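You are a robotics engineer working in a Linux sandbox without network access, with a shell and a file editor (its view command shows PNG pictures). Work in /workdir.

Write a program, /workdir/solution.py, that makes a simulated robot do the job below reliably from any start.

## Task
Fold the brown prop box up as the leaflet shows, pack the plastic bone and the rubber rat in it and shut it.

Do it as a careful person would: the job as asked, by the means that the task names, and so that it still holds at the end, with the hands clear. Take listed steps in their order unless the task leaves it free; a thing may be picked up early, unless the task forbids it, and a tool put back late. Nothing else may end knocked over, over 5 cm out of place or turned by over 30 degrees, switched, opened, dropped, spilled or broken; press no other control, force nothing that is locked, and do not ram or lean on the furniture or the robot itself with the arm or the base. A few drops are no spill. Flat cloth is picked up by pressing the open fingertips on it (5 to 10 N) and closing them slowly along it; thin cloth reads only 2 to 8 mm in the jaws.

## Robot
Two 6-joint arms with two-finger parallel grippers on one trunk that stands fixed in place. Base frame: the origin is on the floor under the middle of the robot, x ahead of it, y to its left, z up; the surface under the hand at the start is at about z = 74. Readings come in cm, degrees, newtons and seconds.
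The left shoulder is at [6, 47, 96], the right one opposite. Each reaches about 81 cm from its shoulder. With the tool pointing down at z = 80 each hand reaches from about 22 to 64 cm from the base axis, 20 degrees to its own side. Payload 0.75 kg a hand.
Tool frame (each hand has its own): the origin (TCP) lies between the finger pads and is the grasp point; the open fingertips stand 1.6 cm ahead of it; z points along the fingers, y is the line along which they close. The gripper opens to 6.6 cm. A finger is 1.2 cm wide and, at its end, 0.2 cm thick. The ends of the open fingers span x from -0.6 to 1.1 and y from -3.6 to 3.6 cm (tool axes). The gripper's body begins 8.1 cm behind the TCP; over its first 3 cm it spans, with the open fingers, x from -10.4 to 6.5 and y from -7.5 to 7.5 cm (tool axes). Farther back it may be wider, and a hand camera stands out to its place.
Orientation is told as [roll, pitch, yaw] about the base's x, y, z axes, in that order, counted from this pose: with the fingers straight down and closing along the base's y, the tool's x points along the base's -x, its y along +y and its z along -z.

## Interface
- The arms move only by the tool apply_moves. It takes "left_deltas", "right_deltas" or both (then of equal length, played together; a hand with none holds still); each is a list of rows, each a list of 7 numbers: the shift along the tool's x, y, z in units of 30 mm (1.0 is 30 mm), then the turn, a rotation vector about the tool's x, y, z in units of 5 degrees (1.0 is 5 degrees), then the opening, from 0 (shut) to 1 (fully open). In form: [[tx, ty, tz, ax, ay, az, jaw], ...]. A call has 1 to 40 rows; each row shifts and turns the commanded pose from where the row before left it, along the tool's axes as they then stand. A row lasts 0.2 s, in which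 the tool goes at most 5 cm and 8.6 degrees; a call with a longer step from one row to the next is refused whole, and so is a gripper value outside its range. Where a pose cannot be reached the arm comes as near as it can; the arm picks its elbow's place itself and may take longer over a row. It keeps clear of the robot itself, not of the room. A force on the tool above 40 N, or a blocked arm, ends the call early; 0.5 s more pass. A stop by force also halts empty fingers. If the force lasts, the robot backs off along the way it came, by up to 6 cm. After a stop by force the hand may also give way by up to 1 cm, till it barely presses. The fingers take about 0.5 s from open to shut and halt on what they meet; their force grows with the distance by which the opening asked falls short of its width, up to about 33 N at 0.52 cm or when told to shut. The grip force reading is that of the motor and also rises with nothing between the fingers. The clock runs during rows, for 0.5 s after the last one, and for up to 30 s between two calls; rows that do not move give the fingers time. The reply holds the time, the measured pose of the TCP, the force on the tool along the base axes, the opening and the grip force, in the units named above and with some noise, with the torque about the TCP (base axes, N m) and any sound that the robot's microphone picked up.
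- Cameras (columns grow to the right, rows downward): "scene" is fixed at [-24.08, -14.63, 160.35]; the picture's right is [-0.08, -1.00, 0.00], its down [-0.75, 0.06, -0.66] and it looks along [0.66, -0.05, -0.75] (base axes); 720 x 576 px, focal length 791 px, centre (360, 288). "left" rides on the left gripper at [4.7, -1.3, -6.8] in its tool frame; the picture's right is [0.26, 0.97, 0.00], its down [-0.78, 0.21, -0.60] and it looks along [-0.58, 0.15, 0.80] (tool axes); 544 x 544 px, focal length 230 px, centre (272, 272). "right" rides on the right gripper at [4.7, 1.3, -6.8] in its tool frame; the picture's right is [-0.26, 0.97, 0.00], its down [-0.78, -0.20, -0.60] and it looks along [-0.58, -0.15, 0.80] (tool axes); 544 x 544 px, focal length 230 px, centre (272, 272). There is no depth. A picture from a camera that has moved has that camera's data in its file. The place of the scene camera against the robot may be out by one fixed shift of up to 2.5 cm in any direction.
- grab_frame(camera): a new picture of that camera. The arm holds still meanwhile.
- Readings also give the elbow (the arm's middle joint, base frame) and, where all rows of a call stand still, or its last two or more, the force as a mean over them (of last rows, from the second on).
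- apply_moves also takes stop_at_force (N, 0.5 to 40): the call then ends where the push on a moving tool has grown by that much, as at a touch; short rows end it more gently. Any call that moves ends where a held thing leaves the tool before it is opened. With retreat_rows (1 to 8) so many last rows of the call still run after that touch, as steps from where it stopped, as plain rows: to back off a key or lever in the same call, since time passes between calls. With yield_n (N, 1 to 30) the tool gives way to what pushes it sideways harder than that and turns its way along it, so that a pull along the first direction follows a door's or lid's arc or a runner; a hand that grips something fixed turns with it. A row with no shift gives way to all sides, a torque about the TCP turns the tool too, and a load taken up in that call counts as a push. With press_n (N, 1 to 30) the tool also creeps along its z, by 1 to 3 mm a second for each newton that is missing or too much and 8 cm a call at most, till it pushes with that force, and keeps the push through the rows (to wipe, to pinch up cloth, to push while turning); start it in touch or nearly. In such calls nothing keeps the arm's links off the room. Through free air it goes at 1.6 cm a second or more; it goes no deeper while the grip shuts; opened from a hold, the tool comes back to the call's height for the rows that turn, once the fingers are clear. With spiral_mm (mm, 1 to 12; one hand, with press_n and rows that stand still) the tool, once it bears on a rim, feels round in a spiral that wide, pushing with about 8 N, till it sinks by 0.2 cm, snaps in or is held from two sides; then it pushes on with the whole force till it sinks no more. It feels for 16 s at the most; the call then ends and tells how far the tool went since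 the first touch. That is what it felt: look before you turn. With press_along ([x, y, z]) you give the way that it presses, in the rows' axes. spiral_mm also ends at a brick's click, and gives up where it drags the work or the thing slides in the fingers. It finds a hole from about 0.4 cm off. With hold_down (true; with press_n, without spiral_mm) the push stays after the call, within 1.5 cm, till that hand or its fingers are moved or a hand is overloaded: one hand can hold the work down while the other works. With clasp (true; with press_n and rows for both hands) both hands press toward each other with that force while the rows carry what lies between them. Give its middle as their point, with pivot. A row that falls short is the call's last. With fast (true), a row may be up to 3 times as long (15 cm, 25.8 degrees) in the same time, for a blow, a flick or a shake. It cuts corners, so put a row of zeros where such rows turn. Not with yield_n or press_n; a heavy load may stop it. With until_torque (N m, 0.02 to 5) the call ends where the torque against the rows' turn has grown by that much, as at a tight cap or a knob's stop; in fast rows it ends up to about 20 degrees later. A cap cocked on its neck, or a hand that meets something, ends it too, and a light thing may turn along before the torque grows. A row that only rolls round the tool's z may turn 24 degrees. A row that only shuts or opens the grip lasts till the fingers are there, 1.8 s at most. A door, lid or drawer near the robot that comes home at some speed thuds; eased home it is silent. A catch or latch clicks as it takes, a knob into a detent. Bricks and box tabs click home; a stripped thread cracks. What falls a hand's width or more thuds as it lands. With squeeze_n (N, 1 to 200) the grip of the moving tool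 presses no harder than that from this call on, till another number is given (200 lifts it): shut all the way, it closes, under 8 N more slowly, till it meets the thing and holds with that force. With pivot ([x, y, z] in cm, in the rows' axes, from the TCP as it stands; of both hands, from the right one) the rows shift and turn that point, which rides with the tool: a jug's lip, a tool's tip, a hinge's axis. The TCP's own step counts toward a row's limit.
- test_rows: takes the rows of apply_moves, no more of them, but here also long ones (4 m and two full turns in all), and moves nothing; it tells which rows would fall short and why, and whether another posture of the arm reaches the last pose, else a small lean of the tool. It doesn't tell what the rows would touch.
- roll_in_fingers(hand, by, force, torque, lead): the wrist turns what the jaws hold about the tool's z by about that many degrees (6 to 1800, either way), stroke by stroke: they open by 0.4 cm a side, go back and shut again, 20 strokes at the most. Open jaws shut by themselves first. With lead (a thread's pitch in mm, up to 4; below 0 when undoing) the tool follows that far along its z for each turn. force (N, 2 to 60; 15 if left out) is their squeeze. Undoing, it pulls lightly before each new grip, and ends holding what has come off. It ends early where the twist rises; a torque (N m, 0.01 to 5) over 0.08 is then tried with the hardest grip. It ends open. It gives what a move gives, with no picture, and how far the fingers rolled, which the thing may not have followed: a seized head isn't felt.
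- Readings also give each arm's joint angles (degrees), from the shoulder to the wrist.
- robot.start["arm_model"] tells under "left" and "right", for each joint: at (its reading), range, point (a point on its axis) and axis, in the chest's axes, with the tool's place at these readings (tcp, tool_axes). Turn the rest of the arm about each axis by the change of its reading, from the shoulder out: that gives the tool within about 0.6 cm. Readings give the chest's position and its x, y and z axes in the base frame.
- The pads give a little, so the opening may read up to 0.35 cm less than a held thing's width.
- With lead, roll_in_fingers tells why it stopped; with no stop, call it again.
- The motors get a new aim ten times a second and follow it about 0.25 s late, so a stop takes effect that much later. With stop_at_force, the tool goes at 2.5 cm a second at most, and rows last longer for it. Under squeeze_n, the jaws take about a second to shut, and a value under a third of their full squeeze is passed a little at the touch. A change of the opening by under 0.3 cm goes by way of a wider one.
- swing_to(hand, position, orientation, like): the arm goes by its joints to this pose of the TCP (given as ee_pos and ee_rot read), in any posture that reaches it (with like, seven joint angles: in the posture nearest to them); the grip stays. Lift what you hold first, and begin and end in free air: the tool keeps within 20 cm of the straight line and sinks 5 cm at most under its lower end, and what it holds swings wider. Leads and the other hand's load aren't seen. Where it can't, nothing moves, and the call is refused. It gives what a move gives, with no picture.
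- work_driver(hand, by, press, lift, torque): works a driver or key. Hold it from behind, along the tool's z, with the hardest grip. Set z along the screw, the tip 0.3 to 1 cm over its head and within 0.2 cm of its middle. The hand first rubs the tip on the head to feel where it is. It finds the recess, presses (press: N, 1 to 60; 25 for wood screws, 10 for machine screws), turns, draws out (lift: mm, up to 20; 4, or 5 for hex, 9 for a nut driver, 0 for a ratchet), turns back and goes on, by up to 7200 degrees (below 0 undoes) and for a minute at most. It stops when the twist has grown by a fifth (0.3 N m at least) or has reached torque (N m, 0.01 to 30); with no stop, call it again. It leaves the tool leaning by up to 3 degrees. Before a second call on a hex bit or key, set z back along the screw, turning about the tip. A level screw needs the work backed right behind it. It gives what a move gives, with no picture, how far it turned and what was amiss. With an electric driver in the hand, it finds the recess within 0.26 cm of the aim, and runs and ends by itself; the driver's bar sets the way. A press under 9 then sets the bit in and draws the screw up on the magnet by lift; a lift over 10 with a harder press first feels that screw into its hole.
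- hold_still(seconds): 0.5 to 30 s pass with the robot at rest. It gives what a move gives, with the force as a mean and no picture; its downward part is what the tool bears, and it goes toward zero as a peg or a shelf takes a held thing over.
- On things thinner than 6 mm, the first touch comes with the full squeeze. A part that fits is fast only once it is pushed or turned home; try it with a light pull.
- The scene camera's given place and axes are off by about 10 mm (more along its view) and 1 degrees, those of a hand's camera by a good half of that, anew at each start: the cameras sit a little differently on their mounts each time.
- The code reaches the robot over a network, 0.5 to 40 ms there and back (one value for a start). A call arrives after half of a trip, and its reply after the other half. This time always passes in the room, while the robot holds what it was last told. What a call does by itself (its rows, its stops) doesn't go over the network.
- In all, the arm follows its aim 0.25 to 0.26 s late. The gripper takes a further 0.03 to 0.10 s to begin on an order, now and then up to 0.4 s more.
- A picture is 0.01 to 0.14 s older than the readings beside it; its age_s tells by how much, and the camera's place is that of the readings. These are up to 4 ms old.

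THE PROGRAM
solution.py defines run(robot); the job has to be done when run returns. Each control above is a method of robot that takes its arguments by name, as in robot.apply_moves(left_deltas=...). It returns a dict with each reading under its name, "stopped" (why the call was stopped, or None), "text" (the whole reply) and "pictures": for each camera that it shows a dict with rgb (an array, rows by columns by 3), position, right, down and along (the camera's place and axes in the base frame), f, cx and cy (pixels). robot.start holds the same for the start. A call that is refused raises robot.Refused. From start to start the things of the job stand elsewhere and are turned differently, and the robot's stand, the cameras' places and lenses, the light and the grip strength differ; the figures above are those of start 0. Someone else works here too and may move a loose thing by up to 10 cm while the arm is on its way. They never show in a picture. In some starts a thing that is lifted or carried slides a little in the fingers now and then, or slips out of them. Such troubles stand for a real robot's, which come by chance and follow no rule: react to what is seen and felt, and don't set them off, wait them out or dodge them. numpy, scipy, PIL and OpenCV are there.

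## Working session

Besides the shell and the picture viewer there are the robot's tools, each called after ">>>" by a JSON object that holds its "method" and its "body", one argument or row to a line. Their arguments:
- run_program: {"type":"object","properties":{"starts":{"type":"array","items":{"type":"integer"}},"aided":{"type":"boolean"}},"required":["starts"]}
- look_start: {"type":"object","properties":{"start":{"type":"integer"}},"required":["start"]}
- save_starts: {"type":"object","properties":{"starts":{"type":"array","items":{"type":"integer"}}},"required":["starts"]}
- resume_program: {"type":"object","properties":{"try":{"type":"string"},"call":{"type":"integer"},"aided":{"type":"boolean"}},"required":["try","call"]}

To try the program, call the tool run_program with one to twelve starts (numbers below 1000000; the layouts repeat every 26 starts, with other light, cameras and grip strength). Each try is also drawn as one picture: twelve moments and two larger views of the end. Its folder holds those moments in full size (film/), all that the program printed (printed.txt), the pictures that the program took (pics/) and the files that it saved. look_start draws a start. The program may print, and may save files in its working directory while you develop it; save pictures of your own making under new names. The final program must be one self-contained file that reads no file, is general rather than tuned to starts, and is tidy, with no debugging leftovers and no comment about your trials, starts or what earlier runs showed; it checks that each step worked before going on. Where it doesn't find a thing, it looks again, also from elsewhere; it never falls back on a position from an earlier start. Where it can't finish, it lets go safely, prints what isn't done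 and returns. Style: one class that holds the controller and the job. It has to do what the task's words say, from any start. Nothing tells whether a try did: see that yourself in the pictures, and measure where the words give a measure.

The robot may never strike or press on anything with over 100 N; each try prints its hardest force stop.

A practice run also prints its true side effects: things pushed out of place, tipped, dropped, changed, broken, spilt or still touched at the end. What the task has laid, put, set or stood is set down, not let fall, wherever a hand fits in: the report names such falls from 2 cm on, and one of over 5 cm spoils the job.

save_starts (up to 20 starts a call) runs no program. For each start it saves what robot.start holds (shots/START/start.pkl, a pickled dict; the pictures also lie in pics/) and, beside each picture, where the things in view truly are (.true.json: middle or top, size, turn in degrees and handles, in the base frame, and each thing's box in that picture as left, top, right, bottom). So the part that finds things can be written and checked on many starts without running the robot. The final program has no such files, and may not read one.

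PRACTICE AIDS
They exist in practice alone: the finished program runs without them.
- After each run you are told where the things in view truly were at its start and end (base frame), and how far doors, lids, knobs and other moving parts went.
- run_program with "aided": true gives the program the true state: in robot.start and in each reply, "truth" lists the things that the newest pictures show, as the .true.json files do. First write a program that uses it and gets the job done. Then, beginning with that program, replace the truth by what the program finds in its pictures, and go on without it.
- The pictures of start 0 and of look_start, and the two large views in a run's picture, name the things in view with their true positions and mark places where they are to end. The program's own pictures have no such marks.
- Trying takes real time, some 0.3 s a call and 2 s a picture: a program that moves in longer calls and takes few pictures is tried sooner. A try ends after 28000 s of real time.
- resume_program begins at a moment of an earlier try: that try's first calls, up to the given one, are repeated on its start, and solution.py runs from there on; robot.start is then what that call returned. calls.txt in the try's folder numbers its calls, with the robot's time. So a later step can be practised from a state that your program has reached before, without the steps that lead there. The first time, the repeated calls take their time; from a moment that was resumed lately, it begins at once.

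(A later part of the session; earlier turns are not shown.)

>>> {"method": "run_program", "body": {
  "starts": [25,51,77,103,129,155],
  "aided": true
}}

```text
start 25: the program ran to its end; ended at 93 s after 57 calls; force stops 1, the hardest at 40 N; side effects: prop box is still touched; picture: runs/010_start25/film.png
truly, at the start (base frame, cm): brown prop box middle [44.2, -6.5, 74.1], turned 179.0 degrees; plastic bone middle [34.6, 13.5, 75.2], turned -138.0 degrees; brown prop box inside top [44.2, -6.6, 74.3], turned 179.0 degrees; rubber rat middle [63.7, 10.3, 75.3], turned -69.0 degrees; brown prop box right back ear middle [33.4, -17.3, 74.1], turned to 0.0 degrees (shut 90.0, open 0.0); brown prop box right side middle [33.6, -6.2, 74.1], turned to 0.0 degrees (shut 90.0, open 0.0); brown prop box back wall middle [44.0, -17.6, 74.1], turned to -0.0 degrees (shut 90.0, open 0.0); brown prop box right lid wing middle [34.1, -28.3, 74.1], turned to 0.0 degrees (shut 90.0, open 0.0); brown prop box right front ear middle [33.9, 5.0, 74.1], turned to -0.0 degrees (shut 90.0, open 0.0); brown prop box lid middle [43.7, -28.2, 74.1], turned to 0.0 degrees (shut 90.0, open 0.0); brown prop box inner wall middle [44.6, 10.2, 74.1], turned to 0.0 degrees (shut 90.0, open 0.0); brown prop box wall top middle [44.6, 7.4, 74.1], turned to -0.0 degrees (shut 90.0, open 0.0); brown prop box front wall middle [44.5, 4.7, 74.1], turned to -0.0 degrees (shut 90.0, open 0.0); brown prop box left back ear middle [54.6, -17.8, 74.1], turned to 0.0 degrees (shut 90.0, open 0.0); brown prop box left side middle [54.8, -6.7, 74.1], turned to 0.0 degrees (shut 90.0, open 0.0); brown prop box left lid wing middle [53.3, -28.7, 74.1], turned to 0.0 degrees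 (shut 90.0, open 0.0)
truly, at the end (base frame, cm): brown prop box middle [44.4, -6.6, 74.1], turned 179.0 degrees; plastic bone middle [34.6, 13.5, 75.2], turned -138.0 degrees; brown prop box inside top [44.4, -6.7, 74.3], turned 179.0 degrees; rubber rat middle [63.7, 10.3, 75.3], turned -69.0 degrees; brown prop box right side middle [33.8, -6.4, 74.1], turned to 0.0 degrees (shut 90.0, open 0.0); brown prop box front wall middle [44.6, 4.6, 74.2], turned to 0.0 degrees (shut 90.0, open 0.0); brown prop box right back ear middle [33.6, -17.4, 74.2], turned to 0.1 degrees (shut 90.0, open 0.0); brown prop box wall top middle [44.6, 7.4, 74.2], turned to -0.0 degrees (shut 90.0, open 0.0); brown prop box left side middle [55.0, -6.7, 74.1], turned to 0.0 degrees (shut 90.0, open 0.0); brown prop box left front ear middle [55.2, 4.5, 74.2], turned to 0.0 degrees (shut 90.0, open 0.0); brown prop box inner wall middle [44.7, 10.1, 74.2], turned to -0.0 degrees (shut 90.0, open 0.0); brown prop box right front ear middle [34.0, 4.9, 74.2], turned to 0.0 degrees (shut 90.0, open 0.0); brown prop box back wall middle [44.2, -17.7, 74.1], turned to 0.0 degrees (shut 90.0, open 0.0); brown prop box left back ear middle [54.8, -17.8, 74.2], turned to 0.0 degrees (shut 90.0, open 0.0); brown prop box right lid wing middle [34.4, -28.4, 74.2], turned to -0.0 degrees (shut 90.0, open 0.0); brown prop box lid middle [44.0, -28.3, 74.2], turned to -0.0 degrees (shut 90.0, open 0.0)
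truly, parts that move: brown prop box right back ear turns from 90 (shut) to 0 (open) degrees: 0 at the start, 0 to 0.1 on the way, 0.1 at the end; brown prop box right side turns from 90 (shut) to 0 (open) degrees: 0 at the start, 0 to 1.8 on the way, 0 at the end; brown prop box back wall turns from 90 (shut) to 0 (open) degrees: -0 at the start, -0 to -0 on the way, 0 at the end; brown prop box right lid wing turns from 90 (shut) to 0 (open) degrees: 0 at the start, 0 to 0 on the way, -0 at the end; brown prop box right front ear turns from 90 (shut) to 0 (open) degrees: -0 at the start, -0 to -0 on the way, 0 at the end; brown prop box lid turns from 90 (shut) to 0 (open) degrees: 0 at the start, 0 to 0 on the way, -0 at the end; brown prop box inner wall turns from 90 (shut) to 0 (open) degrees: 0 at the start, 0 to 0 on the way, -0 at the end; brown prop box wall top turns from 90 (shut) to 0 (open) degrees: -0 at the start, -0 to -0 on the way, -0 at the end

start 51: the program ran to its end; ended at 94 s after 57 calls; force stops 1, the hardest at 40 N; side effects: prop box is still touched; picture: runs/010_start51/film.png
truly, at the start (base frame, cm): brown prop box middle [44.2, -6.5, 74.1], turned 179.0 degrees; plastic bone middle [34.6, 13.5, 75.2], turned -138.0 degrees; brown prop box inside top [44.2, -6.6, 74.3], turned 179.0 degrees; rubber rat middle [63.7, 10.3, 75.3], turned -69.0 degrees; brown prop box inner wall middle [44.6, 10.2, 74.1], turned to 0.0 degrees (shut 90.0, open 0.0); brown prop box wall top middle [44.6, 7.4, 74.1], turned to -0.0 degrees (shut 90.0, open 0.0); brown prop box right front ear middle [33.9, 5.0, 74.1], turned to -0.0 degrees (shut 90.0, open 0.0); brown prop box front wall middle [44.5, 4.7, 74.1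], turned to -0.0 degrees (shut 90.0, open 0.0); brown prop box right back ear middle [33.4, -17.3, 74.1], turned to 0.0 degrees (shut 90.0, open 0.0); brown prop box right side middle [33.6, -6.2, 74.1], turned to 0.0 degrees (shut 90.0, open 0.0); brown prop box back wall middle [44.0, -17.6, 74.1], turned to -0.0 degrees (shut 90.0, open 0.0); brown prop box right lid wing middle [34.1, -28.3, 74.1], turned to 0.0 degrees (shut 90.0, open 0.0); brown prop box left front ear middle [55.1, 4.5, 74.1], turned to -0.0 degrees (shut 90.0, open 0.0); brown prop box lid middle [43.7, -28.2, 74.1], turned to 0.0 degrees (shut 90.0, open 0.0); brown prop box left back ear middle [54.6, -17.8, 74.1], turned to 0.0 degrees (shut 90.0, open 0.0); brown prop box left side middle [54.8, -6.7, 74.1], turned to 0.0 degrees (shut 90.0, open 0.0)
truly, at the end (base frame, cm): brown prop box middle [45.8, -6.5, 74.1], turned -176.0 degrees; plastic bone middle [34.6, 13.5, 75.2], turned -138.0 degrees; brown prop box inside top [45.8, -6.6, 74.3], turned -176.0 degrees; rubber rat middle [63.7, 10.3, 75.3], turned -69.0 degrees; brown prop box right side middle [35.2, -7.2, 74.2], turned to 0.1 degrees (shut 90.0, open 0.0); brown prop box front wall middle [45.1, 4.6, 74.2], turned to 0.0 degrees (shut 90.0, open 0.0); brown prop box wall top middle [44.9, 7.4, 74.2], turned to -0.0 degrees (shut 90.0, open 0.0); brown prop box right back ear middle [36.0, -18.2, 74.2], turned to 0.0 degrees (shut 90.0, open 0.0); brown prop box inner wall middle [44.8, 10.2, 74.2], turned to -0.0 degrees (shut 90.0, open 0.0); brown prop box right front ear middle [34.5, 4.1, 74.2], turned to 0.0 degrees (shut 90.0, open 0.0); brown prop box left side middle [56.4, -5.8, 74.2], turned to 0.0 degrees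 (shut 90.0, open 0.0); brown prop box left front ear middle [55.7, 5.4, 74.2], turned to 0.0 degrees (shut 90.0, open 0.0); brown prop box back wall middle [46.5, -17.6, 74.1], turned to 0.0 degrees (shut 90.0, open 0.0); brown prop box left back ear middle [57.1, -16.8, 74.2], turned to 0.0 degrees (shut 90.0, open 0.0); brown prop box right lid wing middle [37.7, -29.1, 74.2], turned to 0.0 degrees (shut 90.0, open 0.0); brown prop box lid middle [47.2, -28.2, 74.1], turned to -0.0 degrees (shut 90.0, open 0.0)
truly, parts that move: brown prop box inner wall turns from 90 (shut) to 0 (open) degrees: 0 at the start, 0 to 0 on the way, -0 at the end; brown prop box wall top turns from 90 (shut) to 0 (open) degrees: -0 at the start, -0 to -0 on the way, -0 at the end; brown prop box right front ear turns from 90 (shut) to 0 (open) degrees: -0 at the start, -0 to -0 on the way, 0 at the end; brown prop box front wall turns from 90 (shut) to 0 (open) degrees: -0 at the start, -0 to -0 on the way, 0 at the end; brown prop box right back ear turns from 90 (shut) to 0 (open) degrees: 0 at the start, 0 to 0 on the way, 0 at the end; brown prop box right side turns from 90 (shut) to 0 (open) degrees: 0 at the start, 0 to 0.1 on the way, 0.1 at the end; brown prop box back wall turns from 90 (shut) to 0 (open) degrees: -0 at the start, -0 to -0 on the way, 0 at the end; brown prop box right lid wing turns from 90 (shut) to 0 (open) degrees: 0 at the start, 0 to 0 on the way, 0 at the end

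start 77: the program ran to its end; ended at 95 s after 57 calls; force stops 1, the hardest at 40 N; side effects: prop box is still touched; picture: runs/010_start77/film.png
truly, at the start (base frame, cm): brown prop box middle [44.2, -6.5, 74.1], turned 179.0 degrees; plastic bone middle [34.6, 13.5, 75.2], turned -138.0 degrees; brown prop box inside top [44.2, -6.6, 74.3], turned 179.0 degrees; rubber rat middle [63.7, 10.3, 75.3], turned -69.0 degrees; brown prop box right front ear middle [33.9, 5.0, 74.1], turned to -0.0 degrees (shut 90.0, open 0.0); brown prop box right back ear middle [33.4, -17.3, 74.1], turned to 0.0 degrees (shut 90.0, open 0.0); brown prop box inner wall middle [44.6, 10.2, 74.1], turned to 0.0 degrees (shut 90.0, open 0.0); brown prop box right side middle [33.6, -6.2, 74.1], turned to 0.0 degrees (shut 90.0, open 0.0); brown prop box wall top middle [44.6, 7.4, 74.1], turned to -0.0 degrees (shut 90.0, open 0.0); brown prop box front wall middle [44.5, 4.7, 74.1], turned to -0.0 degrees (shut 90.0, open 0.0); brown prop box back wall middle [44.0, -17.6, 74.1], turned to -0.0 degrees (shut 90.0, open 0.0); brown prop box right lid wing middle [34.1, -28.3, 74.1], turned to 0.0 degrees (shut 90.0, open 0.0); brown prop box lid middle [43.7, -28.2, 74.1], turned to 0.0 degrees (shut 90.0, open 0.0); brown prop box left front ear middle [55.1, 4.5, 74.1], turned to -0.0 degrees (shut 90.0, open 0.0); brown prop box left back ear middle [54.6, -17.8, 74.1], turned to 0.0 degrees (shut 90.0, open 0.0); brown prop box left side middle [54.8, -6.7, 74.1], turned to 0.0 degrees (shut 90.0, open 0.0)
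truly, at the end (base frame, cm): brown prop box middle [45.1, -6.4, 74.1], turned -178.0 degrees; plastic bone middle [34.6, 13.5, 75.2], turned -138.0 degrees; brown prop box inside top [45.1, -6.6, 74.3], turned -178.0 degrees; rubber rat middle [63.7, 10.3, 75.3], turned -69.0 degrees; brown prop box front wall middle [44.7, 4.7, 74.2], turned to 0.0 degrees (shut 90.0, open 0.0); brown prop box right side middle [34.5, -6.9, 74.2], turned to 0.1 degrees (shut 90.0, open 0.0); brown prop box wall top middle [44.6, 7.5, 74.2], turned to -0.0 degrees (shut 90.0, open 0.0); brown prop box right back ear middle [35.0, -17.9, 74.2], turned to 0.2 degrees (shut 90.0, open 0.0); brown prop box left side middle [55.7, -6.0, 74.2], turned to 0.1 degrees (shut 90.0, open 0.0); brown prop box inner wall middle [44.5, 10.2, 74.2], turned to -0.0 degrees (shut 90.0, open 0.0); brown prop box left front ear middle [55.3, 5.2, 74.2], turned to 0.0 degrees (shut 90.0, open 0.0); brown prop box right front ear middle [34.1, 4.4, 74.2], turned to 0.3 degrees (shut 90.0, open 0.0); brown prop box back wall middle [45.6, -17.6, 74.1], turned to 0.0 degrees (shut 90.0, open 0.0); brown prop box left back ear middle [56.1, -17.1, 74.2], turned to 0.2 degrees (shut 90.0, open 0.0); brown prop box right lid wing middle [36.4, -28.8, 74.1], turned to 0.0 degrees (shut 90.0, open 0.0); brown prop box lid middle [46.0, -28.1, 74.1], turned to -0.0 degrees (shut 90.0, open 0.0)
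truly, parts that move: brown prop box right front ear turns from 90 (shut) to 0 (open) degrees: -0 at the start, -0 to 0.3 on the way, 0.3 at the end; brown prop box right back ear turns from 90 (shut) to 0 (open) degrees: 0 at the start, 0 to 0.2 on the way, 0.2 at the end; brown prop box inner wall turns from 90 (shut) to 0 (open) degrees: 0 at the start, 0 to 0 on the way, -0 at the end; brown prop box right side turns from 90 (shut) to 0 (open) degrees: 0 at the start, 0 to 0.2 on the way, 0.1 at the end; brown prop box wall top turns from 90 (shut) to 0 (open) degrees: -0 at the start, -0 to -0 on the way, -0 at the end; brown prop box front wall turns from 90 (shut) to 0 (open) degrees: -0 at the start, -0 to -0 on the way, 0 at the end; brown prop box back wall turns from 90 (shut) to 0 (open) degrees: -0 at the start, -0 to 0.1 on the way, 0 at the end; brown prop box right lid wing turns from 90 (shut) to 0 (open) degrees: 0 at the start, 0 to 0 on the way, 0 at the end

start 103: the program ran to its end; ended at 94 s after 57 calls; force stops 0; side effects: prop box is still touched; picture: runs/010_start103/film.png
truly, at the start (base frame, cm): brown prop box middle [44.2, -6.5, 74.1], turned 179.0 degrees; plastic bone middle [34.6, 13.5, 75.2], turned -138.0 degrees; brown prop box inside top [44.2, -6.6, 74.3], turned 179.0 degrees; rubber rat middle [63.7, 10.3, 75.3], turned -69.0 degrees; brown prop box right side middle [33.6, -6.2, 74.1], turned to 0.0 degrees (shut 90.0, open 0.0); brown prop box inner wall middle [44.6, 10.2, 74.1], turned to 0.0 degrees (shut 90.0, open 0.0); brown prop box right back ear middle [33.4, -17.3, 74.1], turned to 0.0 degrees (shut 90.0, open 0.0); brown prop box wall top middle [44.6, 7.4, 74.1], turned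 to -0.0 degrees (shut 90.0, open 0.0); brown prop box right front ear middle [33.9, 5.0, 74.1], turned to -0.0 degrees (shut 90.0, open 0.0); brown prop box front wall middle [44.5, 4.7, 74.1], turned to -0.0 degrees (shut 90.0, open 0.0); brown prop box back wall middle [44.0, -17.6, 74.1], turned to -0.0 degrees (shut 90.0, open 0.0); brown prop box right lid wing middle [34.1, -28.3, 74.1], turned to 0.0 degrees (shut 90.0, open 0.0); brown prop box left side middle [54.8, -6.7, 74.1], turned to 0.0 degrees (shut 90.0, open 0.0); brown prop box left front ear middle [55.1, 4.5, 74.1], turned to -0.0 degrees (shut 90.0, open 0.0); brown prop box lid middle [43.7, -28.2, 74.1], turned to 0.0 degrees (shut 90.0, open 0.0); brown prop box left back ear middle [54.6, -17.8, 74.1], turned to 0.0 degrees (shut 90.0, open 0.0)
truly, at the end (base frame, cm): brown prop box middle [45.2, -6.4, 74.1], turned -177.0 degrees; plastic bone middle [34.6, 13.5, 75.2], turned -138.0 degrees; brown prop box inside top [45.2, -6.5, 74.3], turned -177.0 degrees; rubber rat middle [63.7, 10.3, 75.3], turned -69.0 degrees; brown prop box front wall middle [44.7, 4.8, 74.2], turned to 0.3 degrees (shut 90.0, open 0.0); brown prop box right side middle [34.6, -6.8, 74.1], turned to 0.0 degrees (shut 90.0, open 0.0); brown prop box wall top middle [44.6, 7.5, 74.2], turned to -0.0 degrees (shut 90.0, open 0.0); brown prop box right back ear middle [35.1, -17.9, 74.2], turned to 0.0 degrees (shut 90.0, open 0.0); brown prop box left side middle [55.8, -5.9, 74.2], turned to 0.3 degrees (shut 90.0, open 0.0); brown prop box inner wall middle [44.4, 10.3, 74.2], turned to -0.0 degrees (shut 90.0, open 0.0); brown prop box left front ear middle [55.3, 5.3, 74.2], turned to 0.0 degrees (shut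 90.0, open 0.0); brown prop box right front ear middle [34.1, 4.4, 74.2], turned to 0.2 degrees (shut 90.0, open 0.0); brown prop box back wall middle [45.7, -17.5, 74.1], turned to 0.0 degrees (shut 90.0, open 0.0); brown prop box left back ear middle [56.3, -17.0, 74.2], turned to 0.3 degrees (shut 90.0, open 0.0); brown prop box right lid wing middle [36.6, -28.8, 74.2], turned to 0.0 degrees (shut 90.0, open 0.0); brown prop box lid middle [46.2, -28.1, 74.2], turned to -0.0 degrees (shut 90.0, open 0.0)
truly, parts that move: brown prop box right side turns from 90 (shut) to 0 (open) degrees: 0 at the start, 0 to 0.2 on the way, 0 at the end; brown prop box inner wall turns from 90 (shut) to 0 (open) degrees: 0 at the start, 0 to 0 on the way, -0 at the end; brown prop box right back ear turns from 90 (shut) to 0 (open) degrees: 0 at the start, 0 to 0.1 on the way, 0 at the end; brown prop box wall top turns from 90 (shut) to 0 (open) degrees: -0 at the start, -0 to -0 on the way, -0 at the end; brown prop box right front ear turns from 90 (shut) to 0 (open) degrees: -0 at the start, -0 to 0.2 on the way, 0.2 at the end; brown prop box front wall turns from 90 (shut) to 0 (open) degrees: -0 at the start, -0 to 0.3 on the way, 0.3 at the end; brown prop box back wall turns from 90 (shut) to 0 (open) degrees: -0 at the start, -0 to -0 on the way, 0 at the end; brown prop box right lid wing turns from 90 (shut) to 0 (open) degrees: 0 at the start, 0 to 0 on the way, 0 at the end

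start 129: the program ran to its end; ended at 94 s after 57 calls; force stops 2, the hardest at 40 N; side effects: prop box is still touched; picture: runs/010_start129/film.png
truly, at the start (base frame, cm): brown prop box middle [44.2, -6.5, 74.1], turned 179.0 degrees; plastic bone middle [34.6, 13.5, 75.2], turned -138.0 degrees; brown prop box inside top [44.2, -6.6, 74.3], turned 179.0 degrees; rubber rat middle [63.7, 10.3, 75.3], turned -69.0 degrees; brown prop box right back ear middle [33.4, -17.3, 74.1], turned to 0.0 degrees (shut 90.0, open 0.0); brown prop box back wall middle [44.0, -17.6, 74.1], turned to -0.0 degrees (shut 90.0, open 0.0); brown prop box right side middle [33.6, -6.2, 74.1], turned to 0.0 degrees (shut 90.0, open 0.0); brown prop box right lid wing middle [34.1, -28.3, 74.1], turned to 0.0 degrees (shut 90.0, open 0.0); brown prop box lid middle [43.7, -28.2, 74.1], turned to 0.0 degrees (shut 90.0, open 0.0); brown prop box left back ear middle [54.6, -17.8, 74.1], turned to 0.0 degrees (shut 90.0, open 0.0); brown prop box left side middle [54.8, -6.7, 74.1], turned to 0.0 degrees (shut 90.0, open 0.0); brown prop box right front ear middle [33.9, 5.0, 74.1], turned to -0.0 degrees (shut 90.0, open 0.0); brown prop box left lid wing middle [53.3, -28.7, 74.1], turned to 0.0 degrees (shut 90.0, open 0.0); brown prop box front wall middle [44.5, 4.7, 74.1], turned to -0.0 degrees (shut 90.0, open 0.0); brown prop box inner wall middle [44.6, 10.2, 74.1], turned to 0.0 degrees (shut 90.0, open 0.0); brown prop box wall top middle [44.6, 7.4, 74.1], turned to -0.0 degrees (shut 90.0, open 0.0)
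truly, at the end (base frame, cm): brown prop box middle [46.3, -6.5, 74.1], turned -176.0 degrees; plastic bone middle [34.6, 13.5, 75.2], turned -138.0 degrees; brown prop box inside top [46.3, -6.7, 74.3], turned -176.0 degrees; rubber rat middle [63.7, 10.3, 75.3], turned -69.0 degrees; brown prop box front wall middle [45.6, 4.6, 74.2], turned to 0.0 degrees (shut 90.0, open 0.0); brown prop box right side middle [35.7, -7.2, 74.2], turned to 0.0 degrees (shut 90.0, open 0.0); brown prop box wall top middle [45.4, 7.4, 74.2], turned to -0.0 degrees (shut 90.0, open 0.0); brown prop box right back ear middle [36.4, -18.2, 74.2], turned to 0.0 degrees (shut 90.0, open 0.0); brown prop box inner wall middle [45.2, 10.1, 74.2], turned to -0.0 degrees (shut 90.0, open 0.0); brown prop box right front ear middle [35.0, 4.0, 74.2], turned to 0.0 degrees (shut 90.0, open 0.0); brown prop box left side middle [56.9, -5.8, 74.2], turned to 0.0 degrees (shut 90.0, open 0.0); brown prop box left front ear middle [56.1, 5.4, 74.2], turned to 0.0 degrees (shut 90.0, open 0.0); brown prop box back wall middle [47.0, -17.6, 74.1], turned to 0.0 degrees (shut 90.0, open 0.0); brown prop box left back ear middle [57.6, -16.9, 74.2], turned to 0.0 degrees (shut 90.0, open 0.0); brown prop box right lid wing middle [38.1, -29.1, 74.2], turned to 0.0 degrees (shut 90.0, open 0.0); brown prop box lid middle [47.7, -28.2, 74.1], turned to -0.0 degrees (shut 90.0, open 0.0)
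truly, parts that move: brown prop box right back ear turns from 90 (shut) to 0 (open) degrees: 0 at the start, 0 to 0 on the way, 0 at the end; brown prop box back wall turns from 90 (shut) to 0 (open) degrees: -0 at the start, -0 to -0 on the way, 0 at the end; brown prop box right side turns from 90 (shut) to 0 (open) degrees: 0 at the start, 0 to 0 on the way, 0 at the end; brown prop box right lid wing turns from 90 (shut) to 0 (open) degrees: 0 at the start, 0 to 0 on the way, 0 at the end; brown prop box lid turns from 90 (shut) to 0 (open) degrees: 0 at the start, 0 to 0 on the way, -0 at the end; brown prop box left back ear turns from 90 (shut) to 0 (open) degrees: 0 at the start, 0 to 0 on the way, 0 at the end; brown prop box left side turns from 90 (shut) to 0 (open) degrees: 0 at the start, 0 to 0 on the way, 0 at the end; brown prop box right front ear turns from 90 (shut) to 0 (open) degrees: -0 at the start, -0 to -0 on the way, 0 at the end

start 155: the program ran to its end; ended at 94 s after 57 calls; force stops 1, the hardest at 40 N; side effects: prop box is still touched; picture: runs/010_start155/film.png
truly, at the start (base frame, cm): brown prop box middle [44.2, -6.5, 74.1], turned 179.0 degrees; plastic bone middle [34.6, 13.5, 75.2], turned -138.0 degrees; brown prop box inside top [44.2, -6.6, 74.3], turned 179.0 degrees; rubber rat middle [63.7, 10.3, 75.3], turned -69.0 degrees; brown prop box right back ear middle [33.4, -17.3, 74.1], turned to 0.0 degrees (shut 90.0, open 0.0); brown prop box inner wall middle [44.6, 10.2, 74.1], turned to 0.0 degrees (shut 90.0, open 0.0); brown prop box right side middle [33.6, -6.2, 74.1], turned to 0.0 degrees (shut 90.0, open 0.0); brown prop box wall top middle [44.6, 7.4, 74.1], turned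 to -0.0 degrees (shut 90.0, open 0.0); brown prop box right front ear middle [33.9, 5.0, 74.1], turned to -0.0 degrees (shut 90.0, open 0.0); brown prop box back wall middle [44.0, -17.6, 74.1], turned to -0.0 degrees (shut 90.0, open 0.0); brown prop box front wall middle [44.5, 4.7, 74.1], turned to -0.0 degrees (shut 90.0, open 0.0); brown prop box right lid wing middle [34.1, -28.3, 74.1], turned to 0.0 degrees (shut 90.0, open 0.0); brown prop box lid middle [43.7, -28.2, 74.1], turned to 0.0 degrees (shut 90.0, open 0.0); brown prop box left front ear middle [55.1, 4.5, 74.1], turned to -0.0 degrees (shut 90.0, open 0.0); brown prop box left back ear middle [54.6, -17.8, 74.1], turned to 0.0 degrees (shut 90.0, open 0.0); brown prop box left side middle [54.8, -6.7, 74.1], turned to 0.0 degrees (shut 90.0, open 0.0)
truly, at the end (base frame, cm): brown prop box middle [46.5, -6.6, 74.1], turned 178.0 degrees; plastic bone middle [34.6, 13.5, 75.2], turned -138.0 degrees; brown prop box inside top [46.5, -6.7, 74.3], turned 178.0 degrees; rubber rat middle [63.7, 10.3, 75.3], turned -69.0 degrees; brown prop box front wall middle [46.9, 4.6, 74.2], turned to 0.1 degrees (shut 90.0, open 0.0); brown prop box right side middle [35.9, -6.2, 74.2], turned to 0.1 degrees (shut 90.0, open 0.0); brown prop box right back ear middle [35.6, -17.3, 74.2], turned to 0.1 degrees (shut 90.0, open 0.0); brown prop box wall top middle [47.0, 7.3, 74.2], turned to -0.0 degrees (shut 90.0, open 0.0); brown prop box right front ear middle [36.3, 5.1, 74.2], turned to 0.1 degrees (shut 90.0, open 0.0); brown prop box inner wall middle [47.1, 10.1, 74.2], turned to -0.0 degrees (shut 90.0, open 0.0); brown prop box left side middle [57.1, -6.9, 74.2], turned to 0.0 degrees (shut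 90.0, open 0.0); brown prop box left front ear middle [57.5, 4.3, 74.2], turned to 0.0 degrees (shut 90.0, open 0.0); brown prop box back wall middle [46.1, -17.7, 74.1], turned to 0.0 degrees (shut 90.0, open 0.0); brown prop box right lid wing middle [36.2, -28.3, 74.1], turned to 0.0 degrees (shut 90.0, open 0.0); brown prop box left back ear middle [56.7, -18.0, 74.2], turned to 0.0 degrees (shut 90.0, open 0.0); brown prop box lid middle [45.8, -28.3, 74.1], turned to -0.0 degrees (shut 90.0, open 0.0)
truly, parts that move: brown prop box right back ear turns from 90 (shut) to 0 (open) degrees: 0 at the start, 0 to 0.1 on the way, 0.1 at the end; brown prop box inner wall turns from 90 (shut) to 0 (open) degrees: 0 at the start, 0 to 0 on the way, -0 at the end; brown prop box right side turns from 90 (shut) to 0 (open) degrees: 0 at the start, 0 to 0.2 on the way, 0.1 at the end; brown prop box wall top turns from 90 (shut) to 0 (open) degrees: -0 at the start, -0 to -0 on the way, -0 at the end; brown prop box right front ear turns from 90 (shut) to 0 (open) degrees: -0 at the start, -0 to 0.1 on the way, 0.1 at the end; brown prop box back wall turns from 90 (shut) to 0 (open) degrees: -0 at the start, -0 to -0 on the way, 0 at the end; brown prop box front wall turns from 90 (shut) to 0 (open) degrees: -0 at the start, -0 to 0.2 on the way, 0.1 at the end; brown prop box right lid wing turns from 90 (shut) to 0 (open) degrees: 0 at the start, 0 to 0 on the way, 0 at the end
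```

```bash
cd /workdir; grep -v look runs/010_start51/log.txt | cut -c1-150; for s in 25 77 103 129 155; do echo == $s; grep -v look runs/010_start$s/log.txt | sed -n '20,34p' | cut -c1-150; done
```

```text
#1 3s  r at [-15.63 -35.75  26.28] err [ 0.2   0.03 -0.12] F [12  5  4] w6.6 |  box [0.  0.  0.1] 0 
#2 8s  l at [-2.51  3.16  7.36] err [0.07 0.02 0.16] F [-14  24   2] w6.6 |  box [0.  0.  0.1] 0 
#4 10s  l at [-6.53 10.07 11.95] err [ 0.06 -0.04  0.08] F [ 12 -19  -2] w6.6 |  box [-0.  -0.   0.1] 0 
#6 13s  l at [-9.2   9.11 12.  ] err [-0.07  0.1   0.06] F [ 12 -18  -4] w6.6 |  box [ 0.  -0.   0.1] 0 
#8 16s  l at [-7.91  3.09 11.89] err [0.09 0.04 0.07] F [-18  29  -4] w6.6 |  box [ 0.  -0.   0.1] 0 
#10 18s  l at [-0.16  6.02  7.45] err [-0.03  0.   -0.21] F [-3  3  4] w6.6 |  box [ 0.  -0.   0.1] 0 
#12 22s  l at [-17.36  40.46  26.23] err [ 0.08  0.05 -0.28] F [12 -7  2] w6.6 |  box [ 0.  -0.   0.1] 0 
#13 26s  r at [-8.8   2.53  9.72] err [-0.03 -0.03 -0.16] F [-12 -21   0] w6.6 |  box [ 0.  -0.   0.1] 0 
#15 28s  r at [-4.42  7.11 10.04] err [ 0.09 -0.08 -0.01] F [-17 -24   0] w6.6 |  box [ 0.  -0.   0.1] 0 
#17 31s  r at [-7.14 -2.08 12.87] err [-0.03  0.04  0.09] F [-19 -29  -3] w6.6 |  box [-0.  -0.   0.1] 0 
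#19 34s  r at [-0.59 -9.92 11.31] err [-0.05  0.02  0.06] F [13 16 -3] w6.6 |  box [-0.  -0.   0.1] 0 
#21 37s  r at [-1.83  1.22 11.87] err [-0.13 -0.06 -0.1 ] F [-21 -25  -3] w6.6 |  box [-0.  -0.   0.1] 0 
#23 42s  r at [-15.76 -35.22  26.17] err [ 0.09  0.01 -0.24] F [12  5  6] w6.6 |  box [-0.  -0.   0.1] 0 
#25 46s  l at [1.01 3.89 6.25] err [ 0.01 -0.12  0.25] F [-15  15   5] w0.0 |  box [-0.  -0.   0.1] 0 
#26 48s  l at [0.95 3.89 1.64] err [-0.05 -0.12  0.14] F [-12  11   6] w0.0 |  box [-0.  -0.   0.1] 0 
#27 49s  l at [0.86 4.03 0.6 ] err [-0.14  0.03  0.  ] F [-10  12  34] w0.0 |  box [-0.  -0.   0.1] 0 
#28 53s  r at [-13.88  -4.36   5.85] err [ 0.12 -0.35 -0.14] F [ -5 -13   4] w0.0 |  box [0.  0.  0.1] 0 
#29 54s  r at [-14.01  -4.17   0.89] err [-0.01 -0.17 -0.11] F [ 0 -2  6] w0.0 |  box [0.  0.  0.1] 0 
#30 56s  r at [-14.01  -4.27   0.42] err [-0.   -0.26  0.34] F [-13 -26  20] w0.0 |  box [0.1 0.  0.1] 0 
#32 57s  r at [-13.74  -4.12   0.58] err [-0.67 -0.11  0.5 ] F [3 7 1] w0.0 |  box [0.1 0.  0.1] 0 ['stops so far: 1, the hardest at 40 N', 'stopped i
#33 58s  r at [-13.18  -4.04   0.47] err [-0.12 -0.03  0.37] F [-17 -13  16] w0.1 |  box [0.1 0.  0.1] 0 ['stops so far: 1, the hardest at 40 N']
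#34 59s  r at [-11.8   -4.4    0.46] err [ 1.25 -0.4   0.37] F [-12  -9   8] w0.0 |  box [1.  0.  0.1] 3 ['stops so far: 1, the hardest at 40 N']
#36 60s  r at [-10.94  -4.81   0.84] err [ 2.11 -0.81  0.59] F [ 2  3 -9] w0.0 |  box [1.6 0.  0.2] 5 ['stops so far: 1, the hardest at 40 N']
#37 61s  r at [-10.93  -4.76   1.04] err [ 2.11 -0.77  0.61] F [  2   5 -10] w0.0 |  box [1.6 0.  0.2] 5 ['stops so far: 1, the hardest at 40 N']
#38 62s  r at [-10.88  -4.82   1.2 ] err [ 2.14 -0.82  0.6 ] F [  1   3 -10] w0.0 |  box [1.6 0.  0.2] 5 ['stops so far: 1, the hardest at 40 N']
#39 63s  r at [-10.9   -4.86   1.39] err [ 2.09 -0.87  0.55] F [-3 -2 -8] w0.0 |  box [1.6 0.  0.2] 5 ['stops so far: 1, the hardest at 40 N']
#40 64s  r at [-10.81  -4.84   1.68] err [ 2.13 -0.84  0.58] F [ -2  -1 -10] w0.0 |  box [1.6 0.  0.2] 5 ['stops so far: 1, the hardest at 40 N']
#41 65s  r at [-10.68  -4.86   2.  ] err [ 2.18 -0.87  0.57] F [  0   0 -10] w0.0 |  box [1.6 0.  0.2] 5 ['stops so far: 1, the hardest at 40 N']
#42 66s  r at [-10.62  -4.89   2.31] err [ 2.14 -0.9   0.55] F [ -1   0 -10] w0.0 |  box [1.6 0.  0.2] 5 ['stops so far: 1, the hardest at 40 N']
#44 67s  r at [-11.41  -4.51   2.44] err [ 1.18 -0.51  0.28] F [  1   0 -11] w0.0 |  box [1.6 0.  0.2] 5 ['stops so far: 1, the hardest at 40 N']
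#45 68s  r at [-11.96  -4.25   2.45] err [ 0.17 -0.25  0.06] F [ 0 -4 -9] w0.0 |  box [1.6 0.  0.2] 5 ['stops so far: 1, the hardest at 40 N']
#47 70s  r at [-11.48  -4.1    2.96] err [-0.35 -0.1  -0.11] F [-2 -4 -9] w0.0 |  box [1.6 0.  0.2] 5 ['stops so far: 1, the hardest at 40 N']
#48 72s  r at [-12.55  -4.04   0.46] err [-0.21 -0.04 -0.01] F [0 0 9] w0.0 |  box [1.6 0.  0.2] 5 ['stops so far: 1, the hardest at 40 N']
#49 74s  r at [-10.57  -4.07   3.67] err [-0.32 -0.07 -0.07] F [ -1  -3 -10] w0.0 |  box [1.6 0.  0.1] 5 ['stops so far: 1, the hardest at 40 N']
#50 75s  r at [-12.37  -4.06   1.36] err [-0.27 -0.05 -0.18] F [3 5 4] w0.0 |  box [1.6 0.  0.1] 5 ['stops so far: 1, the hardest at 40 N']
#51 78s  r at [-8.53 -4.15  3.99] err [-0.38 -0.15 -0.31] F [ -8 -15   2] w0.0 |  box [1.6 0.  0.1] 5 ['stops so far: 1, the hardest at 40 N']
#52 80s  r at [-11.15  -4.01   3.11] err [-0.3  -0.01 -0.21] F [3 5 6] w0.0 |  box [1.6 0.  0.1] 5 ['stops so far: 1, the hardest at 40 N']
#53 82s  r at [-7.08 -4.12  3.72] err [-0.36 -0.12 -0.33] F [ -9 -14   3] w0.0 |  box [1.6 0.  0.1] 5 ['stops so far: 1, the hardest at 40 N']
#54 83s  r at [-9.85 -3.98  3.97] err [-0.26  0.02 -0.08] F [ 9 16 -7] w0.0 |  box [1.6 0.  0.1] 5 ['stops so far: 1, the hardest at 40 N']
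 box [1.6 0.  0.1] 5
== 25
#32 56s  r at [-13.55  -3.73   0.18] err [-0.5   0.27  0.08] F [-13 -15  14] w0.0 |  box [0.1 0.  0.1] 0 ['stops so far: 1, the hardest at 40 N']
#33 57s  r at [-13.07  -3.75   0.2 ] err [-0.01  0.26  0.1 ] F [-8 -1 11] w0.0 |  box [0.1 0.  0.1] 0 ['stops so far: 1, the hardest at 40 N']
#34 58s  r at [-12.69  -3.89   0.19] err [0.36 0.11 0.09] F [-11  -3   7] w0.0 |  box [0.1 0.  0.1] 0 ['stops so far: 1, the hardest at 40 N']
#36 59s  r at [-12.67  -3.91   0.18] err [ 0.38  0.09 -0.09] F [ -8   5 -12] w0.0 |  box [0.1 0.  0.1] 0 ['stops so far: 1, the hardest at 40 N']
#37 60s  r at [-12.61  -3.99   0.25] err [ 0.43  0.01 -0.19] F [ -8   2 -11] w0.0 | rs=1 box [0.2 0.  0.1] 0 ['stops so far: 1, the hardest at 40 N']
#38 61s  r at [-12.58  -3.99   0.41] err [ 0.44  0.01 -0.2 ] F [ -7   2 -11] w0.0 | rs=2 box [0.2 0.  0.1] 0 ['stops so far: 1, the hardest at 40 N']
#39 62s  r at [-11.62  -4.32   0.96] err [ 1.36 -0.33  0.09] F [-1  0 -9] w0.0 | rs=1 box [0.2 0.  0.1] 0 ['stops so far: 1, the hardest at 40 N']
#40 63s  r at [-11.45  -4.28   1.34] err [ 1.49 -0.28  0.22] F [-1  1 -9] w0.0 | rs=1 box [0.2 0.  0.1] 0 ['stops so far: 1, the hardest at 40 N']
#41 64s  r at [-11.41  -4.3    1.63] err [ 1.45 -0.3   0.19] F [-1 -1 -9] w0.0 | rs=1 box [0.2 0.  0.1] 0 ['stops so far: 1, the hardest at 40 N']
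#42 65s  r at [-11.26  -4.34   2.  ] err [ 1.49 -0.34  0.23] F [ 0 -1 -9] w0.0 | rs=1 box [0.2 0.  0.1] 0 ['stops so far: 1, the hardest at 40 N']
#44 66s  r at [-11.54  -4.26   2.32] err [ 1.05 -0.26  0.16] F [ 1  1 -9] w0.0 | rs=1 box [0.2 0.  0.1] 0 ['stops so far: 1, the hardest at 40 N']
#45 67s  r at [-11.78  -4.18   2.31] err [ 0.35 -0.18 -0.09] F [ -2  -3 -10] w0.0 | rs=1 box [0.2 0.  0.1] 0 ['stops so far: 1, the hardest at 40 N']
#47 69s  r at [-11.01  -4.02   2.97] err [ 0.11 -0.02 -0.1 ] F [-2 -4 -9] w0.0 | rs=1 box [0.2 0.  0.1] 0 ['stops so far: 1, the hardest at 40 N']
#48 70s  r at [-12.06  -3.91   0.48] err [0.28 0.09 0.01] F [ 0 -1 11] w0.0 |  box [0.2 0.  0.1] 0 ['stops so far: 1, the hardest at 40 N']
#49 72s  r at [-9.97 -4.03  3.52] err [ 0.28 -0.03 -0.22] F [-1 -1 -9] w0.0 |  box [0.2 0.  0.1] 0 ['stops so far: 1, the hardest at 40 N']
== 77
#32 58s  r at [-13.6   -3.84   0.24] err [-0.55  0.15  0.13] F [-15 -16  15] w3.4 |  box [0.  0.  0.1] 0 ['stops so far: 1, the hardest at 40 N']
#33 59s  r at [-13.08  -3.89   0.25] err [-0.03  0.1   0.15] F [-12 -12  12] w3.4 |  box [0.  0.  0.1] 0 ['stops so far: 1, the hardest at 40 N']
#34 60s  r at [-11.99  -4.29   0.23] err [ 1.05 -0.3   0.13] F [-5 -6  5] w3.3 |  box [0.7 0.1 0.1] 3 ['stops so far: 1, the hardest at 40 N']
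#36 61s  r at [-11.64  -4.41   0.72] err [ 1.41 -0.42  0.45] F [ 1  2 -8] w3.3 |  box [0.9 0.1 0.1] 3 ['stops so far: 1, the hardest at 40 N']
#37 62s  r at [-11.62  -4.35   0.84] err [ 1.42 -0.36  0.4 ] F [  1   1 -10] w3.3 |  box [0.9 0.1 0.1] 3 ['stops so far: 1, the hardest at 40 N']
#38 63s  r at [-11.59  -4.32   0.99] err [ 1.43 -0.33  0.38] F [-1 -2 -9] w3.3 |  box [0.9 0.1 0.1] 3 ['stops so far: 1, the hardest at 40 N']
#39 64s  r at [-11.47  -4.29   1.32] err [ 1.52 -0.3   0.45] F [  1   2 -10] w3.3 |  box [0.9 0.1 0.1] 3 ['stops so far: 1, the hardest at 40 N']
#40 65s  r at [-11.49  -4.31   1.52] err [ 1.45 -0.32  0.4 ] F [ 0  0 -9] w3.3 |  box [0.9 0.1 0.1] 3 ['stops so far: 1, the hardest at 40 N']
#41 66s  r at [-11.41  -4.3    1.82] err [ 1.45 -0.3   0.37] F [  0   1 -10] w3.3 |  box [0.9 0.1 0.1] 3 ['stops so far: 1, the hardest at 40 N']
#42 66s  r at [-11.36  -4.32   2.12] err [ 1.39 -0.32  0.35] F [  1   0 -10] w3.3 |  box [0.9 0.1 0.1] 3 ['stops so far: 1, the hardest at 40 N']
#44 68s  r at [-11.61  -4.36   2.31] err [ 0.98 -0.36  0.14] F [-1 -3 -9] w3.3 |  box [0.9 0.1 0.1] 3 ['stops so far: 1, the hardest at 40 N']
#45 68s  r at [-11.69  -4.15   2.65] err [ 0.44 -0.15  0.25] F [-1 -4 -9] w3.3 |  box [0.9 0.1 0.1] 3 ['stops so far: 1, the hardest at 40 N']
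#47 70s  r at [-11.    -3.98   3.07] err [ 0.12  0.03 -0.  ] F [-2 -2 -9] w3.3 |  box [0.9 0.1 0.1] 3 ['stops so far: 1, the hardest at 40 N']
#48 72s  r at [-12.15  -4.04   0.52] err [ 0.18 -0.05  0.06] F [3 3 5] w3.3 |  box [0.9 0.1 0.1] 3 ['stops so far: 1, the hardest at 40 N']
#49 74s  r at [-10.07  -3.97   3.77] err [0.17 0.03 0.03] F [-1 -3 -9] w3.3 |  box [0.9 0.1 0.1] 3 ['stops so far: 1, the hardest at 40 N']
== 103
#32 57s  r at [-13.52  -3.79   0.29] err [-0.47  0.21  0.19] F [-14 -16  14] w3.4 |  box [0.  0.  0.1] -0 
#33 58s  r at [-12.72  -3.86   0.31] err [0.33 0.14 0.22] F [-15 -11  10] w3.5 |  box [0.1 0.  0.1] -0 
#34 59s  r at [-11.95  -4.14   0.34] err [ 1.1  -0.14  0.24] F [-18  -9  11] w3.5 |  box [0.7 0.1 0.1] 2 
#36 60s  r at [-11.61  -4.34   0.38] err [ 1.44 -0.35  0.12] F [ -6   6 -10] w3.5 |  box [1.  0.1 0.1] 3 
#37 61s  r at [-10.51  -4.74   0.93] err [ 2.54 -0.75  0.51] F [ 0  1 -9] w3.3 |  box [1.  0.1 0.1] 4 
#38 62s  r at [-10.41  -4.71   1.24] err [ 2.62 -0.71  0.64] F [ 0  0 -8] w3.3 |  box [1.  0.1 0.1] 4 
#39 63s  r at [-10.34  -4.77   1.42] err [ 2.65 -0.77  0.57] F [ -1   1 -10] w3.3 |  box [1.  0.1 0.1] 4 
#40 64s  r at [-10.19  -4.74   1.85] err [ 2.76 -0.74  0.75] F [ 1  2 -9] w3.3 |  box [1.  0.1 0.1] 4 
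#41 65s  r at [-10.23  -4.78   2.05] err [ 2.63 -0.79  0.61] F [-1 -3 -9] w3.3 |  box [1.  0.1 0.1] 4 
#42 66s  r at [-10.07  -4.82   2.35] err [ 2.69 -0.82  0.59] F [-1 -2 -9] w3.3 |  box [1.  0.1 0.1] 4 
#44 67s  r at [-10.88  -4.55   2.42] err [ 1.71 -0.56  0.25] F [ 0 -3 -8] w3.3 |  box [1.  0.1 0.1] 4 
#45 68s  r at [-11.51  -4.19   2.43] err [ 0.62 -0.2   0.03] F [-2 -4 -9] w3.3 |  box [1.  0.1 0.1] 4 
#47 70s  r at [-10.87  -4.     3.06] err [ 0.25 -0.   -0.  ] F [ -3  -3 -10] w3.3 |  box [1.  0.1 0.1] 4 
#48 71s  r at [-11.99  -3.87   0.41] err [ 0.34  0.12 -0.05] F [3 4 5] w3.3 |  box [1.  0.1 0.1] 4 
#49 73s  r at [-10.19  -3.94   3.7 ] err [ 0.06  0.06 -0.03] F [-2 -3 -9] w3.3 |  box [1.  0.1 0.1] 4 
== 129
#32 57s  r at [-13.48  -3.89   0.05] err [-0.43  0.11 -0.05] F [-12 -15   7] w3.3 |  box [0.1 0.  0.1] 0 ['stops so far: 2, the hardest at 40 N']
#33 58s  r at [-12.23  -4.52   0.05] err [ 0.82 -0.52 -0.04] F [-11 -11   7] w3.3 |  box [0.6 0.  0.2] 1 ['stops so far: 2, the hardest at 40 N']
#34 60s  r at [-10.82  -5.06   0.17] err [ 2.23 -1.06  0.08] F [ -9 -11   5] w3.3 |  box [1.8 0.  0.2] 4 ['stops so far: 2, the hardest at 40 N']
#36 61s  r at [-10.42  -4.72   1.02] err [ 2.62 -0.71  0.75] F [ 1  2 -9] w3.3 |  box [2.  0.  0.2] 5 ['stops so far: 2, the hardest at 40 N']
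#37 62s  r at [-10.42  -4.71   1.13] err [ 2.61 -0.7   0.69] F [  2   3 -10] w3.3 |  box [2.  0.  0.2] 5 ['stops so far: 2, the hardest at 40 N']
#38 62s  r at [-10.37  -4.74   1.36] err [ 2.64 -0.73  0.75] F [ 2  3 -9] w3.3 |  box [2.  0.  0.2] 5 ['stops so far: 2, the hardest at 40 N']
#39 63s  r at [-10.35  -4.84   1.47] err [ 2.64 -0.83  0.6 ] F [-3 -3 -9] w3.3 |  box [2.  0.  0.2] 5 ['stops so far: 2, the hardest at 40 N']
#40 64s  r at [-10.28  -4.78   1.72] err [ 2.66 -0.76  0.61] F [  1   0 -10] w3.3 |  box [2.  0.  0.2] 5 ['stops so far: 2, the hardest at 40 N']
#41 65s  r at [-10.29  -4.79   2.06] err [ 2.57 -0.78  0.62] F [-3 -2 -8] w3.3 |  box [2.  0.  0.2] 5 ['stops so far: 2, the hardest at 40 N']
#42 66s  r at [-10.18  -4.85   2.34] err [ 2.56 -0.84  0.57] F [-2 -2 -9] w3.3 |  box [2.  0.  0.2] 5 ['stops so far: 2, the hardest at 40 N']
#44 67s  r at [-10.98  -4.43   2.53] err [ 1.61 -0.42  0.36] F [  3   3 -10] w3.3 |  box [2.  0.  0.2] 5 ['stops so far: 2, the hardest at 40 N']
#45 68s  r at [-11.75  -4.28   2.27] err [ 0.38 -0.28 -0.13] F [-10 -15   3] w3.3 |  box [2.  0.  0.2] 5 ['stops so far: 2, the hardest at 40 N']
#47 70s  r at [-11.27  -3.93   3.05] err [-0.15  0.07 -0.01] F [-3 -3 -8] w3.3 |  box [2.  0.  0.2] 5 ['stops so far: 2, the hardest at 40 N']
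#48 72s  r at [-12.46  -3.91   0.53] err [-0.12  0.09  0.07] F [4 4 5] w3.3 |  box [2.  0.  0.2] 5 ['stops so far: 2, the hardest at 40 N']
#49 74s  r at [-10.39  -4.02   3.6 ] err [-0.15 -0.02 -0.14] F [-5 -5 -8] w3.3 |  box [2.  0.  0.2] 5 ['stops so far: 2, the hardest at 40 N']
== 155
#32 57s  r at [-13.41  -4.02   0.14] err [-0.36 -0.03  0.04] F [-12 -14   6] w0.0 |  box [0.  0.  0.1] -0 
#33 58s  r at [-12.85  -4.27   0.15] err [ 0.2  -0.28  0.05] F [2 4 1] w0.0 |  box [0.2 0.  0.1] -0 ['stops so far: 1, the hardest at 40 N', 'stopped 
#34 59s  r at [-10.75  -4.82   0.43] err [ 2.3  -0.82  0.33] F [ -9 -11   4] w0.0 |  box [ 2.3 -0.1  0.1] -1 ['stops so far: 1, the hardest at 40 N']
#36 60s  r at [-10.38  -4.54   1.05] err [ 2.66 -0.53  0.77] F [-1  0 -8] w0.0 |  box [ 2.3 -0.1  0.2] -1 ['stops so far: 1, the hardest at 40 N']
#37 61s  r at [-10.34  -4.55   1.14] err [ 2.69 -0.54  0.69] F [ -2  -3 -10] w0.0 |  box [ 2.3 -0.1  0.2] -1 ['stops so far: 1, the hardest at 40 N']
#38 62s  r at [-10.2   -4.57   1.4 ] err [ 2.82 -0.56  0.78] F [-1  1 -9] w0.0 |  box [ 2.3 -0.1  0.2] -1 ['stops so far: 1, the hardest at 40 N']
#39 63s  r at [-10.14  -4.57   1.67] err [ 2.84 -0.56  0.79] F [ 0  1 -9] w0.0 |  box [ 2.3 -0.1  0.2] -1 ['stops so far: 1, the hardest at 40 N']
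#40 64s  r at [-10.05  -4.69   1.9 ] err [ 2.89 -0.68  0.78] F [ 0  0 -9] w0.0 |  box [ 2.3 -0.1  0.2] -1 ['stops so far: 1, the hardest at 40 N']
#41 65s  r at [-10.01  -4.72   2.24] err [ 2.84 -0.71  0.78] F [-1  1 -9] w0.0 |  box [ 2.3 -0.1  0.2] -1 ['stops so far: 1, the hardest at 40 N']
#42 66s  r at [-9.88 -4.76  2.55] err [ 2.87 -0.75  0.76] F [-1  0 -9] w0.0 |  box [ 2.3 -0.1  0.2] -1 ['stops so far: 1, the hardest at 40 N']
#44 67s  r at [-10.95  -4.43   2.77] err [ 1.64 -0.43  0.6 ] F [-1 -2 -8] w0.0 |  box [ 2.3 -0.1  0.2] -1 ['stops so far: 1, the hardest at 40 N']
#45 68s  r at [-11.69  -4.26   2.46] err [ 0.44 -0.26  0.06] F [-10 -14   3] w0.0 |  box [ 2.3 -0.1  0.2] -1 ['stops so far: 1, the hardest at 40 N']
#47 70s  r at [-11.06  -4.02   3.19] err [ 0.06 -0.02  0.12] F [ -2  -2 -10] w0.0 |  box [ 2.3 -0.1  0.2] -1 ['stops so far: 1, the hardest at 40 N']
#48 72s  r at [-12.31  -3.91   0.53] err [0.02 0.09 0.07] F [3 3 7] w0.0 |  box [ 2.3 -0.1  0.2] -1 ['stops so far: 1, the hardest at 40 N']
#49 73s  r at [-10.24  -4.01   3.89] err [ 0.01 -0.01  0.15] F [-5 -6 -6] w0.0 |  box [ 2.3 -0.1  0.2] -1 ['stops so far: 1, the hardest at 40 N']
```

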